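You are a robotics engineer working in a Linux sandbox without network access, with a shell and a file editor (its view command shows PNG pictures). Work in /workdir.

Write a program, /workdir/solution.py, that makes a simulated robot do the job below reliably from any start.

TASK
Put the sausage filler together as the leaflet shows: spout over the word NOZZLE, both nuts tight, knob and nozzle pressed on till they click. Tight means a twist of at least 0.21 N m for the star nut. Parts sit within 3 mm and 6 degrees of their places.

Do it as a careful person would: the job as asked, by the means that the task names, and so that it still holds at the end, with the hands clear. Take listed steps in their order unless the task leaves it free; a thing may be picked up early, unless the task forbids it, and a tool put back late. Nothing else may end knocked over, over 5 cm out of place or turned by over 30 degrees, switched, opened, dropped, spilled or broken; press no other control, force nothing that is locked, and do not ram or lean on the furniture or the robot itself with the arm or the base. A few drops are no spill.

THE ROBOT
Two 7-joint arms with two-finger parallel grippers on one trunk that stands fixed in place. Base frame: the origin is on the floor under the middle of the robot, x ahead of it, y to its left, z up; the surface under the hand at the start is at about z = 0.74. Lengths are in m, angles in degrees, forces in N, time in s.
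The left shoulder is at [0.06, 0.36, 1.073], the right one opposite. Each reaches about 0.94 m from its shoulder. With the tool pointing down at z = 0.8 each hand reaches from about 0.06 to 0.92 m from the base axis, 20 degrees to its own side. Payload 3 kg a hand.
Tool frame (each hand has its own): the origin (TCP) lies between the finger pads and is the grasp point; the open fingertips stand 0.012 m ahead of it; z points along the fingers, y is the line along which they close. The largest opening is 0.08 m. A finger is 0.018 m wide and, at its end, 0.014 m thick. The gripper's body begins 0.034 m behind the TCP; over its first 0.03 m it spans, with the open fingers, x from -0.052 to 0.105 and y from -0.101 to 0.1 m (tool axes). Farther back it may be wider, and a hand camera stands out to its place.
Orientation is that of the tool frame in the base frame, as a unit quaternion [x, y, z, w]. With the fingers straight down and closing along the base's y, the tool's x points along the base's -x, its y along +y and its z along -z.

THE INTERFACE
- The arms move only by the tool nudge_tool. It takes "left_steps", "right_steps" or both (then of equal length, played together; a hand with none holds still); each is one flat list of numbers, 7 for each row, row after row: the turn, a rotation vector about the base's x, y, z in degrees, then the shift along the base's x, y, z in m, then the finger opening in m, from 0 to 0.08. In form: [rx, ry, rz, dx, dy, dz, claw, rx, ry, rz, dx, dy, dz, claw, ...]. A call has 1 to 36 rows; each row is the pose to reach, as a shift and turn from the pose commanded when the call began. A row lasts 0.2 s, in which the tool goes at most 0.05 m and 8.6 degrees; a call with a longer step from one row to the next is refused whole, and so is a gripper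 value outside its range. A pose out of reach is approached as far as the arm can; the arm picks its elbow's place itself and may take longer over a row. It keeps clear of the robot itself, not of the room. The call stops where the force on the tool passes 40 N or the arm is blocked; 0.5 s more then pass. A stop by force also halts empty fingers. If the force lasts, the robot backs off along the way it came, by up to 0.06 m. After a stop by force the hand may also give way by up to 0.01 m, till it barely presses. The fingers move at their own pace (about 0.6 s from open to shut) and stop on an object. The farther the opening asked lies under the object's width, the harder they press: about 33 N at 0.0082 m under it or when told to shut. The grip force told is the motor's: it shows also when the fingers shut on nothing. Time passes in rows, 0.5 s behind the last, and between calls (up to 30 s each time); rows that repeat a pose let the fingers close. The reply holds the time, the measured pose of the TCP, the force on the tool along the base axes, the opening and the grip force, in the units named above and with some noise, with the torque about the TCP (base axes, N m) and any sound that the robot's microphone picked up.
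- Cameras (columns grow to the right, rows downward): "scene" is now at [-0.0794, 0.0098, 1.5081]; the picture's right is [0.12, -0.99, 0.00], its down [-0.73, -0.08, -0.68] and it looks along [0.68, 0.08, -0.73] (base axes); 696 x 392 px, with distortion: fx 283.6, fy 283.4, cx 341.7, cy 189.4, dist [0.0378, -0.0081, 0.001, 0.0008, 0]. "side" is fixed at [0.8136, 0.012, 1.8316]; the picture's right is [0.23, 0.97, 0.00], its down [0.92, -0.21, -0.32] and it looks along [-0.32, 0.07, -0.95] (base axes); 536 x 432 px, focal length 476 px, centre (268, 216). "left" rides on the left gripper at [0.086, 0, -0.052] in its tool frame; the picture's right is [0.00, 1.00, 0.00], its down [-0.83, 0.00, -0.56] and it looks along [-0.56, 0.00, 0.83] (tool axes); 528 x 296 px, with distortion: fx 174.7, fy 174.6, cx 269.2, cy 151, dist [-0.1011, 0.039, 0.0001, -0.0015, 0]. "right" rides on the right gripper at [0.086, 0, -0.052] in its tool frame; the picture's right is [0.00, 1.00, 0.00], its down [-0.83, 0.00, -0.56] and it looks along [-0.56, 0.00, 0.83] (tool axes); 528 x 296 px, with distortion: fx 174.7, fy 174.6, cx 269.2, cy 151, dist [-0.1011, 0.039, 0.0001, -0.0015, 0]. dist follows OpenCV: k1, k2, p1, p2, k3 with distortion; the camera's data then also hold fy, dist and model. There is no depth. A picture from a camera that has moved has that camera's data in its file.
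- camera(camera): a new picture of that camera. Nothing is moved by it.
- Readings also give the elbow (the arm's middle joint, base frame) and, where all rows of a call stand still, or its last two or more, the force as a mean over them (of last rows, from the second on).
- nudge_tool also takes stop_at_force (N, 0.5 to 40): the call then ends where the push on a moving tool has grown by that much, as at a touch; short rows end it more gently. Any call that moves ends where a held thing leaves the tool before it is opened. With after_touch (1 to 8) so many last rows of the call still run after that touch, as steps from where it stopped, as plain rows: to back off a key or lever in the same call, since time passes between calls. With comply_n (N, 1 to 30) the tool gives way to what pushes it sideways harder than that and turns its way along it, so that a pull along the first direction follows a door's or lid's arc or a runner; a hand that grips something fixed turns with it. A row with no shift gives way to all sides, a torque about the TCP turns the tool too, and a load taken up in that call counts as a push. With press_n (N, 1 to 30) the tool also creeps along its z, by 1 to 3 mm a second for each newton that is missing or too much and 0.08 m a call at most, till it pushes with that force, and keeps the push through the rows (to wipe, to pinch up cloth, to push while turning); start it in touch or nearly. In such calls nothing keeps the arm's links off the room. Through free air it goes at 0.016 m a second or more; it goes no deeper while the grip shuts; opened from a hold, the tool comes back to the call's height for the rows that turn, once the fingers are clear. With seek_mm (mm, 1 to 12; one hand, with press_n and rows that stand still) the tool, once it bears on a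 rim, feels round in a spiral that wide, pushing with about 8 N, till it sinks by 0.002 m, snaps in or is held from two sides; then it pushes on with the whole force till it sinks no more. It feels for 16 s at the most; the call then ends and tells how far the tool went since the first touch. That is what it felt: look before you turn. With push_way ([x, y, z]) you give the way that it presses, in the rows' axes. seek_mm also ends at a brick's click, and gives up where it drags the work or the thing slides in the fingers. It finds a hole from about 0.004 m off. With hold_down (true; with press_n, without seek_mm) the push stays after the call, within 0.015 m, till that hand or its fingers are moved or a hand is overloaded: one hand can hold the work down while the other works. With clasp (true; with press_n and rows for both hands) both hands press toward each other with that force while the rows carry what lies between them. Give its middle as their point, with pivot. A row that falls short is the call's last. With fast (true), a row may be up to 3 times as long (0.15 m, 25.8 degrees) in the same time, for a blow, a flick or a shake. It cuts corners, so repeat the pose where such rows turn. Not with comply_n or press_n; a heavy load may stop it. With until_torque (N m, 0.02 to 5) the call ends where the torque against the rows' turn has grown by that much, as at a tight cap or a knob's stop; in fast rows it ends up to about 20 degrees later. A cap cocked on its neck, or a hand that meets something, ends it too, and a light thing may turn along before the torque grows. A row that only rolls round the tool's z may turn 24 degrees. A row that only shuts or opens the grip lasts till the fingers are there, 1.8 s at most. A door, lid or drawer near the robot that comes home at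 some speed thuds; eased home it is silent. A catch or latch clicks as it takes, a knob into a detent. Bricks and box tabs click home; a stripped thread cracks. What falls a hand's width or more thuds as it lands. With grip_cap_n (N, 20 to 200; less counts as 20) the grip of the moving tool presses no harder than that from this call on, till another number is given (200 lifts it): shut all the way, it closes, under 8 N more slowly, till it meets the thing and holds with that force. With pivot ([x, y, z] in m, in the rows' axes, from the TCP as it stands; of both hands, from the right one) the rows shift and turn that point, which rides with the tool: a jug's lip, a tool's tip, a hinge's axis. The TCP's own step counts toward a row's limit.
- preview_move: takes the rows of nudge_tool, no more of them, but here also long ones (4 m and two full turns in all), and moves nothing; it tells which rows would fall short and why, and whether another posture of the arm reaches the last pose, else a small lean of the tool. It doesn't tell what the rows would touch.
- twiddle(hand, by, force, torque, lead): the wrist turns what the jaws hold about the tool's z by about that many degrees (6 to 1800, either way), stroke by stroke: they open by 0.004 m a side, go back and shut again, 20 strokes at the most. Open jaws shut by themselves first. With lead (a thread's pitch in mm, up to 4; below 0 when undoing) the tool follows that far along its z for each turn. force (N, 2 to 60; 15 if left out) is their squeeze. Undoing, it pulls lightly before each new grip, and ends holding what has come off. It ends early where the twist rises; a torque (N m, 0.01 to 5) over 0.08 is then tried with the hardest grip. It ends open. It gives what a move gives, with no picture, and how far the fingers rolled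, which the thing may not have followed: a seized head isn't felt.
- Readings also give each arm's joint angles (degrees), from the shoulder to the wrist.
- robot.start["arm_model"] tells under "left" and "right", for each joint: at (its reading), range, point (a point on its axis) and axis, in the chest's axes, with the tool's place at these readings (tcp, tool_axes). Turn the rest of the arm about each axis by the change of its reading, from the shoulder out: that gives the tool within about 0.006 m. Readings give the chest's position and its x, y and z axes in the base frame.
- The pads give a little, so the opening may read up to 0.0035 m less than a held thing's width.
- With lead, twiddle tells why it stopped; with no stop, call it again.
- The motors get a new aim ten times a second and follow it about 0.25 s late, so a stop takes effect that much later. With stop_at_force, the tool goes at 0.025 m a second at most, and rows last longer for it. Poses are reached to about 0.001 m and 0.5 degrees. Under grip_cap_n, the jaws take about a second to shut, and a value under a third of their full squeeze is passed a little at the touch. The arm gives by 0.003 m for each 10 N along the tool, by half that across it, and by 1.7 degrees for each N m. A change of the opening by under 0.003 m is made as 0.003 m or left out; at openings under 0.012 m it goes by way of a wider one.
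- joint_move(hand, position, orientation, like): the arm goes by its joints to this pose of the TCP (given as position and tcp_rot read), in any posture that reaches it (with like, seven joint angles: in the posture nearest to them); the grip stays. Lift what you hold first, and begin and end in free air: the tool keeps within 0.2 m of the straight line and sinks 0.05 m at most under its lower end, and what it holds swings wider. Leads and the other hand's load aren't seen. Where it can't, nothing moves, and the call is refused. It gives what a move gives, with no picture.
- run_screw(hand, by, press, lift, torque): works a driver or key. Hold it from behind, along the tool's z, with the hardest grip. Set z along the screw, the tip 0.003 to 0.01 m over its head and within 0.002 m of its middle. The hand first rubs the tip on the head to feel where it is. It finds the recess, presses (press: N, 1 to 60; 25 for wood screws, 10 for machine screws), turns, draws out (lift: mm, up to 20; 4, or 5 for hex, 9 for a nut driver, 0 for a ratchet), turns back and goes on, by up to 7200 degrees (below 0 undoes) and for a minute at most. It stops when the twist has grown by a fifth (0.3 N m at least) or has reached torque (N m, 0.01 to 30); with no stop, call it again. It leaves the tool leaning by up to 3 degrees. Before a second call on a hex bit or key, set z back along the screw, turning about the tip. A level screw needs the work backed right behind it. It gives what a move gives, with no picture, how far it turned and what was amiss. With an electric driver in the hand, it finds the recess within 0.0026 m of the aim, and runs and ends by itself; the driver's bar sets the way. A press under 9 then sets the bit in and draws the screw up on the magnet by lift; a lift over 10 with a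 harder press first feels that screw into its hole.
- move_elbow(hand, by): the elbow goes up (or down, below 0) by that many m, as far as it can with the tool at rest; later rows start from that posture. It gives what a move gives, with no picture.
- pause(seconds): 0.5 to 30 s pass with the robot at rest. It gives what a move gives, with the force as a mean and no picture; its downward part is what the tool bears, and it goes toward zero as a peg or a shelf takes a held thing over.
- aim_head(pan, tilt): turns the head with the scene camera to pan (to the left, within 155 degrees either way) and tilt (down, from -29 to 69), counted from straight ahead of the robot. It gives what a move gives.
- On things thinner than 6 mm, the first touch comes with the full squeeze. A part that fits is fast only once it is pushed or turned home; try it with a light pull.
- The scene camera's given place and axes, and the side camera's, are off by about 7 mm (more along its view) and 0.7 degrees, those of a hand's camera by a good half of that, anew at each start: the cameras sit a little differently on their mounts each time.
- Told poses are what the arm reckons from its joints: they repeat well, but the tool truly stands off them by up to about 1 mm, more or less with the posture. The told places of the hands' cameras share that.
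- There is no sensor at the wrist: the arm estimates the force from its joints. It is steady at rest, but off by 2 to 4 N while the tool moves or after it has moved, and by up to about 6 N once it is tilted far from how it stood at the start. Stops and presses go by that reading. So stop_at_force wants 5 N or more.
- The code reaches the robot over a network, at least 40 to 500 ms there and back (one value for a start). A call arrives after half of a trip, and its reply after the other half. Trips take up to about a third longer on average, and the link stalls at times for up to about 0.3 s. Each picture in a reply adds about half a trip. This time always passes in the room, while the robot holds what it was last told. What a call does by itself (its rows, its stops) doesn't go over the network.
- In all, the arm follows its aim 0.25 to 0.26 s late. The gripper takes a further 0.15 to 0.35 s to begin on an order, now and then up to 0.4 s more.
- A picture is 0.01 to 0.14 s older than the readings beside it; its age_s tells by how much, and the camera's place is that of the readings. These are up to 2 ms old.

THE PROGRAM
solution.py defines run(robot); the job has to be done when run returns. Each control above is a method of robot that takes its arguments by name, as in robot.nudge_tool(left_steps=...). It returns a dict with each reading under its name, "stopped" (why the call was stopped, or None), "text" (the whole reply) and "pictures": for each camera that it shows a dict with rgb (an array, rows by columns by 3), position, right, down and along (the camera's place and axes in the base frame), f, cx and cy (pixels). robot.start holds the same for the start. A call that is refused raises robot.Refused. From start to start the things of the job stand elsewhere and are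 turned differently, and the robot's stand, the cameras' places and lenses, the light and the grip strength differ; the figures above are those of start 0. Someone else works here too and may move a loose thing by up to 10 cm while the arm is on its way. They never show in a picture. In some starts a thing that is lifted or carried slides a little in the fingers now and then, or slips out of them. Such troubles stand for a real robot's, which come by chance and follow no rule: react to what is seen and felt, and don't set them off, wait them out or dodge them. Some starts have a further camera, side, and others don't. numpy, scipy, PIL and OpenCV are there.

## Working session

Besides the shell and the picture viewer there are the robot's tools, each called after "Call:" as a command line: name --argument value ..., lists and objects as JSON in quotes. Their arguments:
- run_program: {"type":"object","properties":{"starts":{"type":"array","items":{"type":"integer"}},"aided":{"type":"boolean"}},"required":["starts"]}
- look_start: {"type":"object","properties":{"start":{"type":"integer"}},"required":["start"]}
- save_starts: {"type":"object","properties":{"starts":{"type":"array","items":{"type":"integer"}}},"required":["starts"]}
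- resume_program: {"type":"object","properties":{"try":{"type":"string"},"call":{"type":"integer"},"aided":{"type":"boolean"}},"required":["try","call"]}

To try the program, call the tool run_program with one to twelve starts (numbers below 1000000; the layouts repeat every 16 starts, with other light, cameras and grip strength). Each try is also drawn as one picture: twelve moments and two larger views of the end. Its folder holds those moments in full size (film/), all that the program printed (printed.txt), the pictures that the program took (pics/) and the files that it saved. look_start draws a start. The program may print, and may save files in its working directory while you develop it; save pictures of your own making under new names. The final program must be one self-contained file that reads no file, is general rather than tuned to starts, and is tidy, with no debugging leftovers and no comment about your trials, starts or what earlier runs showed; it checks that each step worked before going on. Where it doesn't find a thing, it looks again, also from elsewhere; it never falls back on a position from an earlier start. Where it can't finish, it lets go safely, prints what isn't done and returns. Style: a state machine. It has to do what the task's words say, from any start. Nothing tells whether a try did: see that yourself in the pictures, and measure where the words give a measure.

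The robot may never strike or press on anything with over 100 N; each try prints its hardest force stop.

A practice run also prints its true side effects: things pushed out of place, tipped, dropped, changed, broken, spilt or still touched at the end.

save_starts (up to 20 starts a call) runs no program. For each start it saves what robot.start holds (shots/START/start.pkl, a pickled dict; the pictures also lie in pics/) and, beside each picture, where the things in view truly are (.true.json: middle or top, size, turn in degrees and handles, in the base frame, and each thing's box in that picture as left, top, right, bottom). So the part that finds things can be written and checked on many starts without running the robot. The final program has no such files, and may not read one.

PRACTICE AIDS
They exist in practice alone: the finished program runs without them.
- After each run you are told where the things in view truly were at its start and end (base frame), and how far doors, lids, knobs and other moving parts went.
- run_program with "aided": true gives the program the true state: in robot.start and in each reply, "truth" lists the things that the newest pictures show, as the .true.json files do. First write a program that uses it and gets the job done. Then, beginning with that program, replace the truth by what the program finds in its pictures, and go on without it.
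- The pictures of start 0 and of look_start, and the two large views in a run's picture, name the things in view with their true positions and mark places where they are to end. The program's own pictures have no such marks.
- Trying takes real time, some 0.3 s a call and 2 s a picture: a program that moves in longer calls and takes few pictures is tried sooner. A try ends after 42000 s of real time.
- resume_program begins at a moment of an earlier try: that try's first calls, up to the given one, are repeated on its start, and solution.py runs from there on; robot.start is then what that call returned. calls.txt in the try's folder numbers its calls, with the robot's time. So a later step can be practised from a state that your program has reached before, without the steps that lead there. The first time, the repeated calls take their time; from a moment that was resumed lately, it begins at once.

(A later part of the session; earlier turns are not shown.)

```bash
cd /workdir && cat src/25_calib.py src/30_scene.py src/35_find.py
```

```text
# ---------------------------------------------------------------- calibration

FINGER_EDGES = [((8.7, 8.3, -5.95), (8.7, 3.1, -5.95), 6), ((8.7, 9.38, -3.7), (8.7, 9.28, 6.8), 14),
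                ((8.7, 13.5, 9.1), (8.7, 3.1, 9.1), 9), ((8.7, 14.31, 7.1), (8.7, 14.4, -2.3), 14),
                ((8.9, 16.1, -7.2), (9.9, 24.0, -20.6), 16), ((-8.7, 3.7, -5.95), (-8.7, 7.3, -5.95), 4)]
MOUNT_SPREAD = np.array([3 * MM, 3 * MM, 6 * MM, 0.005, 0.005, 0.005, 0.006])


def finger_edges(view):
    """The fingers' sharp edges, as points and tangents in the base frame."""
    points, tangents = [], []
    for a, b, count in FINGER_EDGES:
        for mirror in ([1, 1, 1], [1, -1, 1]):
            points.append((np.linspace(a, b, count) * MM + EY * view.opening / 2) * mirror)
            tangents.append(np.tile(unit(np.subtract(b, a)) * mirror, (count, 1)))
    return apply(view.tool, np.vstack(points)), np.vstack(tangents) @ view.tool[:3, :3].T


def lattice(*spans):
    """All combinations from (reach, step) spans about zero."""
    axes = [np.arange(-round(reach / step), round(reach / step) + 1) * step for reach, step in spans]
    return np.stack(np.meshgrid(*axes, indexing="ij"), -1).reshape(-1, len(axes))


def edge_votes(view, points, normal, shifts):
    """For each shift of the points, the edge strength that they collect."""
    strength = view.edge(view.project(points + shifts[:, None]), normal)
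    return (strength / (strength + EDGE)).sum(1)


def rough_mount(views):
    """The camera's shift on its mount, from where the fingers show."""
    shifts = lattice((9 * MM, 0.9 * MM), (9 * MM, 0.9 * MM), (17 * MM, 1.7 * MM))
    votes = np.zeros(len(shifts))
    for view in views:
        points, tangents = (x[::2] for x in finger_edges(view))
        votes += edge_votes(view, points, view.normals(points, tangents)[1], -shifts @ view.pose[:3, :3].T)
    return np.r_[shifts[votes.argmax()], np.zeros(4)]


def calibrate(groups, mounts, stand):
    """Fits the hand cameras' mounts and the stand's place together, to the fingers' and the stand's edges."""
    mounts = np.array(mounts)
    count = mounts.size + 4
    for reach in (4, 3, 2, 2, 1.5, 1.5, 1.2):
        spread = np.r_[np.tile(MOUNT_SPREAD, len(groups)), 0.05, 0.05, 0.05, 0.5]
        normal_matrix = np.diag(spread ** -2.0)
        pull = -np.r_[mounts.ravel(), np.zeros(4)] / spread ** 2
        for k, views in enumerate(groups):
            for view in views:
                view.remount(mounts[k])
                fingers, tangents = finger_edges(view)
                uv, normal = view.normals(fingers, tangents)
                points, stand_uv, stand_normal, _ = outline_in(view, SHAPES["stand"], stand, (), 300)
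                points, uv, normal = np.vstack([fingers, points]), np.vstack([uv, stand_uv]), np.vstack([normal, stand_normal])
                on_stand = np.arange(len(points)) >= len(fingers)
                miss, trust = view.match(uv, normal, reach)
                weight = trust * view.shows(uv) * np.where(on_stand, 0.3, 1.0) / (1 + (miss / (0.35 * reach)) ** 2)
                rows = np.zeros((len(points), count))
                for i, move in enumerate((EX, EY, EZ, np.cross(EZ, points - stand[:3, 3]))):
                    rows[:, i - 4] = np.sum((view.project(points + 1e-5 * move) - uv) * normal, 1) * 1e5 * on_stand
                for i, change in enumerate(np.eye(7) * 1e-5):
                    view.remount(mounts[k] + change)
                    rows[:, 7 * k + i] = np.sum((view.project(points) - uv) * normal, 1) * 1e5
                normal_matrix += rows.T * weight @ rows
                pull += rows.T * weight @ miss
        step = np.linalg.solve(normal_matrix, pull)
        mounts = mounts + step[:-4].reshape(mounts.shape)
        stand = pose(stand[:3, 3] + step[-4:-1], turn(EZ, math.degrees(step[-1])) @ stand[:3, :3])
    for mount, views in zip(mounts, groups):
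        for view in views:
            view.remount(mount)
    return mounts, stand


def rough_rectangle(layers, views, height, half, cell):
    """Where the rectangle of these half sizes lies that the layers (one for each view) mark, and how well (0 to 1)."""
    x, y = np.meshgrid(np.arange(0.1, 1.1, cell), np.arange(-0.8, 0.8, cell), indexing="ij")
    points = np.dstack([x, y, np.full_like(x, height)])
    marked = np.sort([sample(np.float32(layer), view.project(points)) for layer, view in zip(layers, views)], 0)[-2:].mean(0)
    around = lattice(*[(math.hypot(*half) + 0.03, cell)] * 2, (0, 1))
    best = (-1.0, None)
    for yaw in np.arange(-90, 90, 0.45 / max(half)):
        beyond = np.max(np.abs(around @ turn(EZ, yaw))[:, :2] - half, 1).reshape(math.isqrt(len(around)), -1)
        inner, outer = beyond < 0, (beyond >= 0) & (beyond < 0.02)
        score = cv2.filter2D(marked, -1, np.float32(inner / inner.sum() - outer / outer.sum()))
        cell_at = np.unravel_index(score.argmax(), score.shape)
        if score[cell_at] > best[0]:
            best = (float(score[cell_at]), pose(points[cell_at], turn(EZ, yaw)))
    return best


def rough_stand(views, floor):
    """Where the stand's red plate lies on a floor of about this height, and how well it shows."""
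    layers = [np.clip((r / (g + 8) - 1.35) / 0.3, 0, 1) * (b > 0.72 * g) * (r > 1.05 * b)
              for r, g, b in (cv2.split(np.float32(view.rgb)) for view in views)]
    score, plate = rough_rectangle(layers, views, floor + PLATE_TOP, SHAPES["stand"].high[:2], 3 * MM)
    return score, shifted(plate, -EZ * PLATE_TOP)


def find_board(views, stand):
    """The board is what has the grey of the stand's surroundings."""
    layers = [np.linalg.norm((tones_of(view.rgb) - view.grey) / (0.55, 0.14, 0.14), axis=2) < 1 for view in views]
    shape, height = SHAPES["board"], stand[2, 3]
    board = rough_rectangle(layers, views, height, shape.high[:2], 8 * MM)[1]
    board = search(shape, [spun(board, yaw) for yaw in (-1, 0, 1)], views, lattice((0.03, 0.003), (0.03, 0.003), (0, 1)))[0]
    return fit(shape, board, views, leeway([0.01, 0.01, 1e-5], [0.01, 0.01, 2]))


def find_leaflet(views, board):
    """The leaflet stands on the table somewhere behind the board."""
    shape = SHAPES["leaflet"]
    behind = board @ pose([SHAPES["board"].high[0] + shape.high[0] + 0.07, 0, SHAPES["board"].low[2]])
    guesses = [spun(behind, yaw) for yaw in range(-20, 21, 2)]
    leaflet = search(shape, guesses, views[::2], lattice((0.08, 0.004), (0.132, 0.006), (0, 1)), most=60)[0]
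    return fit(shape, leaflet, views, leeway([0.01, 0.01, 0.001], [0.1, 0.1, 2]))


def facing_the_word(views, stand):
    """The stand's pose with its -x toward the white word NOZZLE on the plate."""
    def whiteness(place):
        points = apply(place, lattice((4 * MM, MM), (20 * MM, MM), (0, 1)) + [-45 * MM, 0, PLATE_TOP])
        return -np.mean(np.vstack([view.tones(points[view.sees(points)]) for view in views])[:, 1])

    return max((stand, spun(stand, 180)), key=whiteness)


def search(shape, guesses, views, shifts, others=(), most=90):
    """Each guess at its best shift, ranked by the edge strength under its outline."""
    ranked = []
    for place in guesses:
        votes, count = np.zeros(len(shifts)), 5
        for view in views:
            points, _, normal, _ = outline_in(view, shape, place, others, most)
            if len(points):
                votes += edge_votes(view, points, normal, shifts)
                count += len(points)
        ranked.append((votes.max() / count, shifted(place, shifts[votes.argmax()])))
    return [place for _, place in sorted(ranked, key=lambda found: -found[0])]


# ---------------------------------------------------------------- room to move

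def box(x0, x1, y0, y1, z0, z1):
    """A box from its bounds in mm, as the pose of its middle and its half extents."""
    return at_mm((x0 + x1) / 2, (y0 + y1) / 2, (z0 + z1) / 2), np.abs([x1 - x0, y1 - y0, z1 - z0]) * MM / 2


def drum(radius, z0, z1, frame=np.eye(4)):
    """A cylinder along the frame's z, in mm. It serves wherever a box does."""
    return frame @ at_mm(0, 0, (z0 + z1) / 2), np.array([radius, abs(z1 - z0) / 2]) * MM


def placed(t, boxes):
    return [(t @ middle, half) for middle, half in boxes]


def gap(points, boxes):
    """The least distance from the points to the boxes, below zero inside them; 0.05 at the most."""
    least = 0.05
    for middle, half in boxes:
        out = np.abs((points - middle[:3, 3]) @ middle[:3, :3])
        out = (out if len(half) == 3 else np.c_[np.hypot(out[:, 0], out[:, 1]), out[:, 2]]) - half
        far = out.max(1)
        near = far < least
        if near.any():
            least = min(least, np.min(np.linalg.norm(np.maximum(out[near], 0), axis=1) + np.minimum(far[near], 0)))
    return least


def wires(boxes):
    """Points along the boxes' edges."""
    return np.vstack([apply(middle, BOX_EDGES * half if len(half) == 3 else DRUM_EDGES * half[[0, 0, 1]])
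                      for middle, half in boxes])


BOX_EDGES = np.unique([np.roll([s, a, b], k) for k in range(3) for a in (-1, 1) for b in (-1, 1)
                       for s in np.linspace(-1, 1, 7)], axis=0)
DRUM_EDGES = np.array([level(a) + EZ * z for a in range(0, 360, 20) for z in (-1, 0, 1)])
FINGERTIP = 12 * MM
FINGER_BOXES = [(-9, 9, 0, 15, -5, 12), (-10, 10, 0, 22, -14, -5), (-11, 11, 0, 27, -42, -14)]
HAND_BOXES = [box(-17, 17, -102, 102, -46, -34.5), box(-26, 26, -102, 102, -92, -44), box(-32, 32, -102, 102, -105, -88),
              box(-52, 0, -16, 16, -92, -45), box(74, 107, -14, 14, -92, -49), box(0, 100, -14, 14, -110, -72),
              box(-45, 45, -90, 90, -150, -100)]
WRIST_BOXES = [drum(46, -295, -100), box(0, 88, -45, 45, -262, -158)]
FOREARM_BOXES = [drum(53, -50, 95, at_mm(0, 0, 0, turn(EX, -90))), drum(42, 95, 130, at_mm(0, 0, 0, turn(EX, -90))),
                 box(-42, 42, 40, 122, 0, 180), drum(58, 180, 330)]
LEAFLET_FACE = (at_mm(-96.5, 0, 0, turn(EY, 20)) @ at_mm(15, 0, 141), np.array([15, 210, 141]) * MM)


class Thing:
    """A part or a fixture, where it was last seen."""

    def __init__(self, kind, place):
        self.kind, self.shape, self.pose = kind, SHAPES[kind], place
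        self.sure, self.held, self.fell = True, False, False
        self.failed = []

    @property
    def middle(self):
        return apply(self.pose, self.shape.middle)

    @property
    def tilt(self):
        return angle(self.pose[:3, 2], EZ)

    @property
    def square(self):
        """Whether it stands or lies as it does on a level floor."""
        return self.tilt < 1 or abs(self.tilt - LYING.get(self.kind, 0)) < 0.5


def resting(kind, tilt, yaw, where=(0.0, 0.0, 0.0)):
    """The part at this tilt toward this heading, with its middle over the point and its lowest spot level with it."""
    shape = SHAPES[kind]
    rotation = turn(EZ, yaw) @ turn(EY, tilt) @ turn(EZ, 180 if tilt else 0)
    foot = np.r_[(rotation @ shape.middle)[:2], (shape.points @ rotation[2]).min()]
    return pose(np.asarray(where) - foot, rotation)


def robot_side_up(part):
    """The part's pose; for the barrel, which is the same either way round, the one that is easiest to stand up."""
    axis = part.pose[:3, 2]
    if part.kind == "barrel" and axis @ (EZ - 0.3 * EX) < 0:
        return part.pose @ pose(EZ * part.shape.high[2], turn(EX, 180))
    return part.pose


class Scene:
    """What is known of the work place."""

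    def __init__(self, board, leaflet, stand):
        self.board, self.stand = board, Thing("stand", stand)
        self.fixtures, self.loose, self.fitted = [Thing("leaflet", leaflet)], [], [self.stand]
        self.floors = placed(board, [box(-160, 160, -430, 430, -50, 0), box(-900, 900, -900, 900, -200, -12)])
        self.walls = placed(leaflet, [LEAFLET_FACE])
        self.board_top = board[2, 3]
        self.table_top = self.board_top + SHAPES["board"].low[2]
        self.rods_cleared = self.board_top + 0.215
        self.struck_at = self.board_top
        self.bounds = board[:3, 3] - [0.26, 0.6, 0], board[:3, 3] + [0.34, 0.6, 0]

    def within_board(self, points):
        """How far the points lie within the board's edge, seen from above."""
        return np.min(SHAPES["board"].high[:2] - np.abs(apply(inverse(self.board), points)[..., :2]), -1)

    def others(self, *without):
        return [(thing.shape, thing.pose) for thing in self.fixtures + self.fitted + self.loose
                if thing.pose is not None and not thing.held and thing not in without]

    def cloud(self, *without):
        return np.vstack([apply(place, shape.cloud) for shape, place in self.others(*without)])

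    def grounded(self, kind, place):
        """The pose of a part that stands upright or lies at length, set on the floor under it."""
        middle, tilt = apply(place, SHAPES[kind].middle), angle(place[:3, 2], EZ)
        floors = [self.board_top if self.within_board(middle) > 0 else self.table_top]
        if abs(tilt - LYING.get(kind, -90)) < 4:
            lying = resting(kind, LYING[kind], heading(place[:3, 2]), (*middle[:2], floors[0]))
            return lying if np.linalg.norm(apply(lying, SHAPES[kind].middle) - middle) < 3.5 * MM else place
        if f"{kind} rests" in SHAPES:
            away = min([flat(thing.middle - middle) for thing in self.fixtures if thing.kind == f"{kind} rests"], default=0.02)
            floors = floors * bool(away > 0.01) + [self.board_top + SHAPES[f"{kind} rests"].high[2]] * bool(away < 0.05)
        rise = min(np.array(floors) - place[2, 3], key=abs)
        return raised(place, rise) if tilt < 1 and -6 * MM < rise < 4.5 * MM else place

    def drop(self, part):
        """Takes it that the part has fallen from its pose to somewhere about there."""
        part.pose = raised(part.pose, self.board_top - apply(part.pose, part.shape.cloud)[:, 2].min())
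        part.sure, part.fell = False, True

    def unknown_top(self):
        """How high something may stand at a place that isn't known."""
        return max([self.struck_at] + [self.board_top + thing.shape.high[2] for thing in self.loose
                                       if not (thing.sure or thing.held)])

    def loose_top(self, *without):
        """The height of the tallest loose part. The hands cross above it, wherever it may stand by now."""
        return max([self.unknown_top()] + [apply(thing.pose, thing.shape.cloud)[:, 2].max() for thing in self.loose
                                           if thing.pose is not None and thing not in without])

    def base(self, step):
        return next(thing for thing in self.fitted if thing.kind == step.base)

    def seat(self, step):
        return self.base(step).pose @ step.seat

    def move_stand(self, place):
        change = place @ inverse(self.stand.pose)
        for thing in self.fitted:
            thing.pose = rigid(change @ thing.pose)

    def after(self, steps, parts):
        """The scene as it will be once these parts are fitted."""
        later = copy.copy(self)
        later.loose, later.fitted = [thing for thing in self.loose if thing not in parts], list(self.fitted)
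        for step in steps:
            later.fitted.append(Thing(step.kind, later.seat(step)))
        return later


# ---------------------------------------------------------------- finding things

SURE = 0.32


def likeness(kind, tones):
    looks = LOOKS[kind]
    return 1 / (1 + np.sum(((tones - looks.tone) / looks.spread) ** 2, -1) / 3) ** 2


def colour_match(kind, place, views, others, unseen):
    """From 0 to 1: how well the part's visible faces have its colour; `unseen` where none is visible."""
    shape, matches = SHAPES[kind], []
    points, normals = apply(place, shape.painted[:, :3]), shape.painted[:, 3:] @ place[:3, :3].T
    for view in views:
        facing = points[np.sum(normals * unit(view.eye - points), 1) > 0.3]
        facing = facing[::len(facing) // 80 + 1]
        facing = facing[view.sees(facing, [*others, (shape, place)])]
        if len(facing) > 5:
            matches.append(likeness(kind, view.tones(facing)).mean())
    return float(np.mean(matches)) if matches else unseen


def merit(kind, place, views, others, unseen=0.0):
    """How well the part at this place explains the views, by its edges and its colour."""
    return agreement(SHAPES[kind], place, views, others) * math.sqrt(colour_match(kind, place, views, others, unseen))


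def nearest(views, point, count):
    showing = [view for view in views if view.sees(point[None])[0] and view.shows(view.project(point[None]), 12)[0]]
    return sorted(showing, key=lambda view: np.linalg.norm(view.eye - point))[:count]


class Mosaic:
    """Views laid together on level planes: what lies at a plane's height shows sharp in it."""
    CELL, LAYER = 2.5 * MM, 6 * MM

    def __init__(self, views, low, high):
        self.views, self.low, self.planes = views, np.array(low[:2]), {}
        self.grid = np.dstack(np.meshgrid(*(np.arange(low[k], high[k], self.CELL) for k in (0, 1)), indexing="ij"))

    def plane(self, height):
        """The median tones at this height, and the mean edges as (cos, sin) of twice their normal's heading."""
        key = round(height / self.LAYER)
        if key not in self.planes:
            stack = np.full((len(self.views), *self.grid.shape[:2], 3), np.nan, np.float32)
            edges, count = np.zeros(self.grid.shape, np.float32), np.zeros(self.grid.shape[:2], np.float32)
            for layer, view in zip(stack, self.views):
                window = tuple(slice(*np.maximum((view.eye[k] + np.array([-0.42, 0.42]) - self.low[k]) / self.CELL, 0)
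                                     .astype(int)) for k in (0, 1))
                if self.grid[window].size == 0:
                    continue
                points = np.insert(self.grid[window], 2, key * self.LAYER, 2)
                seen = (sample(view.clear, view.project(points)) > 0.99) & (unit(view.eye - points)[..., 2] > 0.6)
                seen = cv2.erode(np.uint8(seen), np.ones((3, 3))) > 0
                tones = view.tones(points)
                gx, gy = (cv2.Sobel(tones, cv2.CV_32F, dx, 1 - dx) * np.float32([1, 2, 2]) / 8 for dx in (0, 1))
                field = np.dstack([np.sum(gx * gx - gy * gy, 2), np.sum(2 * gx * gy, 2)])
                strength = np.linalg.norm(field, axis=2, keepdims=True) ** 0.5 + 1e-6
                edges[window] += field / strength / (strength + EDGE) * seen[..., None]
                count[window] += seen
                layer[window][seen] = tones[seen]
            stack.sort(0)
            middle = [np.take_along_axis(stack, (k // 2)[None, ..., None].astype(int), 0)[0] for k in (count - 1, count)]
            edges = cv2.GaussianBlur(edges / (count[..., None] + 0.5), (0, 0), 0.8)
            self.planes[key] = np.nan_to_num(np.mean(middle, 0), nan=9.0), edges
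        return self.planes[key]

    def cells(self, points):
        """The points as OpenCV's (column, row)."""
        return np.round((points[:, :2] - self.low) / self.CELL).astype(np.int32)[:, ::-1]

    def covered(self, others):
        taken = np.zeros(self.grid.shape[:2], np.uint8)
        for shape, place in others:
            cv2.fillConvexPoly(taken, cv2.convexHull(self.cells(apply(place, shape.cloud))), 1)
        return taken > 0

    def response(self, kind, place):
        """For each cell, how well the part's outline and colour from above match with its origin moved there."""
        shape = SHAPES[kind]
        points, tangents, _ = shape.contour(apply(inverse(place), apply(place, shape.middle) + EZ), 160)
        points, tangents = apply(place, points), tangents @ place[:3, :3].T
        height = np.percentile(points[:, 2], 60)
        keep = (np.abs(points[:, 2] - height) < 12 * MM) & (np.abs(tangents[:, 2]) < 0.8)
        half = int(np.abs(apply(place, shape.cloud)[:, :2]).max() / self.CELL) + 2
        outline, face = np.zeros((2 * half + 1, 2 * half + 1, 2), np.float32), np.zeros((2 * half + 1,) * 2, np.float32)
        twice = 2 * np.arctan2(tangents[keep, 1], tangents[keep, 0])
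        np.add.at(outline, tuple(np.round(points[keep, :2] / self.CELL).astype(int).T + half),
                  -np.c_[np.cos(twice), np.sin(twice)] / keep.sum())
        skin = np.round(apply(place, shape.painted[:, :3])[:, 1::-1] / self.CELL).astype(np.int32) + half
        cv2.fillConvexPoly(face, cv2.convexHull(skin), 1)
        tones, edges = self.plane(height)
        along = sum(cv2.filter2D(edges[..., k], -1, outline[..., k], borderType=cv2.BORDER_CONSTANT) for k in (0, 1))
        return along * np.sqrt(np.maximum(cv2.filter2D(np.float32(likeness(kind, tones)), -1, face / face.sum()), 0))


def candidates(kind, mosaic, scene, others, tilt, count):
    """The likeliest places of a part that rests at this tilt."""
    on_board = scene.within_board(np.insert(mosaic.grid, 2, 0, 2))
    floors = [(scene.board_top, on_board > -12 * MM), (scene.table_top, on_board < 8 * MM)]
    if f"{kind} rests" in SHAPES:
        floors.append((scene.board_top + SHAPES[f"{kind} rests"].high[2], on_board > 0))
    period = PERIOD.get(kind, 1.0) % 360 + 1e-3 if tilt in (0, 180) else 360.0
    step = float(np.clip(0.45 / SHAPES[kind].radius, 7.5, 30))
    free = ~mosaic.covered(others)
    best, which, places = np.zeros(free.shape, np.float32), np.zeros(free.shape, int), []
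    for height, possible in floors:
        for yaw in np.linspace(0, period, max(round(period / step), 1), endpoint=False):
            places.append(resting(kind, tilt, yaw, (0, 0, height)))
            score = mosaic.response(kind, places[-1]) * (possible & free)
            which[score > best] = len(places) - 1
            best = np.maximum(best, score)
    peaks = np.argwhere((best >= cv2.dilate(best, np.ones((9, 9)))) & (best > 0.03))
    peaks = sorted(map(tuple, peaks), key=lambda cell: -best[cell])[:count]
    return [shifted(places[which[cell]], np.r_[mosaic.grid[cell], 0]) for cell in peaks]


def spout_turn(place, views, others):
    """By how much the head has to be turned about its axis for its spout to lie on the spout's gleam."""
    skin = SHAPES["spout"].skin[SHAPES["spout"].skin[:, 0] < -40 * MM]

    def gleam(degrees):
        head = spun(place, degrees)
        points, normals = apply(head, skin[:, :3]), skin[:, 3:] @ head[:3, :3].T
        total, count = 0.0, 15 * len(views)
        for view in views:
            ray = unit(points - view.eye)
            shown = points[(np.sum(normals * ray, 1) < -0.1) & view.sees(points, others)
                           & in_sight(points + ray * 0.09, view.eye, [(SHAPES["bowl"], head)])]
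            strength = view.edge(*view.normals(shown, head[:3, 0]))
            total, count = total + np.sum(strength / (strength + EDGE)), count + len(shown)
        return total / count

    return max(range(-180, 180, 4), key=gleam)


def settle(kind, guess, views, others):
    """The part's place near the guess and its merit. It is taken as upright unless a tilt fits clearly better."""
    shape = SHAPES[kind]
    views = nearest(views, apply(guess, shape.middle), 5)
    if kind == "head":
        guess = fit(shape, guess, views, leeway(4 * MM, 4), others, (4, 3, 2), 120)
        guess = spun(guess, spout_turn(guess, views, others))
    loose = fit(shape, guess, views, leeway(4 * MM, 12), others, most=120)
    score = merit(kind, loose, views, others)
    if angle(loose[:3, 2], EZ) < 12:
        upright = turned(loose, swing(loose[:3, 2], EZ), apply(loose, shape.middle))
        upright = fit(shape, upright, views, leeway(3 * MM, [0.05, 0.05, 8]), others, (2, 1.5, 1.2), 120)
        upright_score = merit(kind, upright, views, others)
        if upright_score > 0.93 * score:
            return upright, upright_score
    return loose, score


def toppled(kind, near, views, scene, others):
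    """The likeliest places of a small part that lies toppled at about this point."""
    within = scene.within_board(near)
    floors = [scene.board_top] * bool(within > -12 * MM) + [scene.table_top] * bool(within < 12 * MM)
    guesses = [resting(kind, tilt, yaw, (*near[:2], floor)) for floor in floors for tilt in LOOKS[kind].rests[1:]
               for yaw in range(0, 72 if tilt == 180 else 360, 20)]
    return search(SHAPES[kind], guesses, nearest(views, near, 4), lattice((10 * MM, 2 * MM), (10 * MM, 2 * MM), (0, 1)),
                  others, 60)[:5]


def relief(scene, part, corner, cells, cell):
    """A height map of what a falling part may come to rest on, from this corner."""
    heights = np.full((cells, cells), scene.table_top, np.float32)
    for thing in scene.fixtures[1:] + scene.fitted + scene.loose:
        if thing is not part and thing.pose is not None:
            skin = thing.shape.skin[:, :3]
            points = apply(thing.pose, skin[skin[:, 2] < 0.02] if thing.kind in ("stand", "plunger") else skin)
            index = np.round((points[:, :2] - corner) / cell).astype(int)
            inside = np.all((index >= 0) & (index < cells), 1)
            np.maximum.at(heights, tuple(index[inside].T), points[inside, 2])
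    return cv2.morphologyEx(heights, cv2.MORPH_CLOSE, np.ones((3, 3)))


def perched(part, near, views, scene):
    """The likeliest places of a part that has fallen onto other things about this point."""
    kind, shape, cell, reach = part.kind, part.shape, 2 * MM, 36
    margin = int(shape.radius / cell) + 2
    heights = relief(scene, part, near[:2] - (reach + margin) * cell, 2 * (reach + margin) + 1, cell)
    tilts = {max(rest + lean, 0) for rest in LOOKS[kind].rests for lean in (-20, 0, 10, 20, 30) if rest + lean <= 180}
    spins = range(0, 180, 15) if kind == "bar" else range(0, 360, 45) if kind == "head" else [0]
    ranked = []
    for tilt, spin in itertools.product(tilts, spins):
        for yaw in np.linspace(0, 360, math.ceil(math.sin(math.radians(tilt)) * shape.radius / 0.0015 + 0.1), endpoint=False):
            place = spun(resting(kind, tilt, yaw, (*near[:2], 0)), spin)
            place = shifted(place, (near - apply(place, shape.middle)) * (1, 1, 0))
            body = apply(place, shape.cloud[::len(shape.cloud) // 150 + 1])
            corners = np.round((body[:, :2] - near[:2]) / cell).astype(int) + margin
            drop = np.max([heights[i:i + 2 * reach + 1, k:k + 2 * reach + 1] - z for (i, k), z in zip(corners, body[:, 2])], 0)
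            shifts = np.c_[lattice((reach * cell, cell), (reach * cell, cell)), drop.ravel()]
            shifts = shifts[shifts[:, 2] > scene.board_top + 3 * MM]
            if len(shifts):
                ranked.append(best_shift(kind, place, shifts, views))
    return [place for _, place in sorted(ranked, key=lambda found: -found[0])[:8]]


def best_shift(kind, place, shifts, views):
    """The score and the place of the shift at which the part's colour and outline show best."""
    shape = SHAPES[kind]
    skin = apply(place, shape.painted[::len(shape.painted) // 12 + 1, :3])
    colour = np.mean([likeness(kind, view.tones(skin + shifts[:, None])).mean(1) for view in views], 0)
    likely = np.argsort(-colour)[:500]
    middle = np.median(shifts[likely], 0)
    outlines = [(view, outline_in(view, shape, shifted(place, middle), (), 50)) for view in views]
    votes = sum(edge_votes(view, points, normal, shifts[likely] - middle) for view, (points, _, normal, _) in outlines if len(points))
    score = votes * np.sqrt(colour[likely]) / (sum(len(outline[0]) for _, outline in outlines) + 5)
    return score.max(), shifted(place, shifts[likely[score.argmax()]])


def find(kind, mosaic, scene, others):
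    """The best place of one such part in the mosaic and its merit."""
    first, *rests = LOOKS[kind].rests

    def settled(guesses):
        return sorted((settle(kind, guess, mosaic.views, others) for guess in guesses), key=lambda found: -found[1])

    found = settled(candidates(kind, mosaic, scene, others, first, 4))
    if rests and not (found and found[0][1] > SURE):
        if SHAPES[kind].radius < 0.04:
            for place, _ in found[:3]:
                found += settled(toppled(kind, apply(place, SHAPES[kind].middle), mosaic.views, scene, others))
        else:
            for tilt in rests:
                found += settled(candidates(kind, mosaic, scene, others, tilt, 3))
    return max(found, key=lambda found: found[1], default=(None, 0.0))
```

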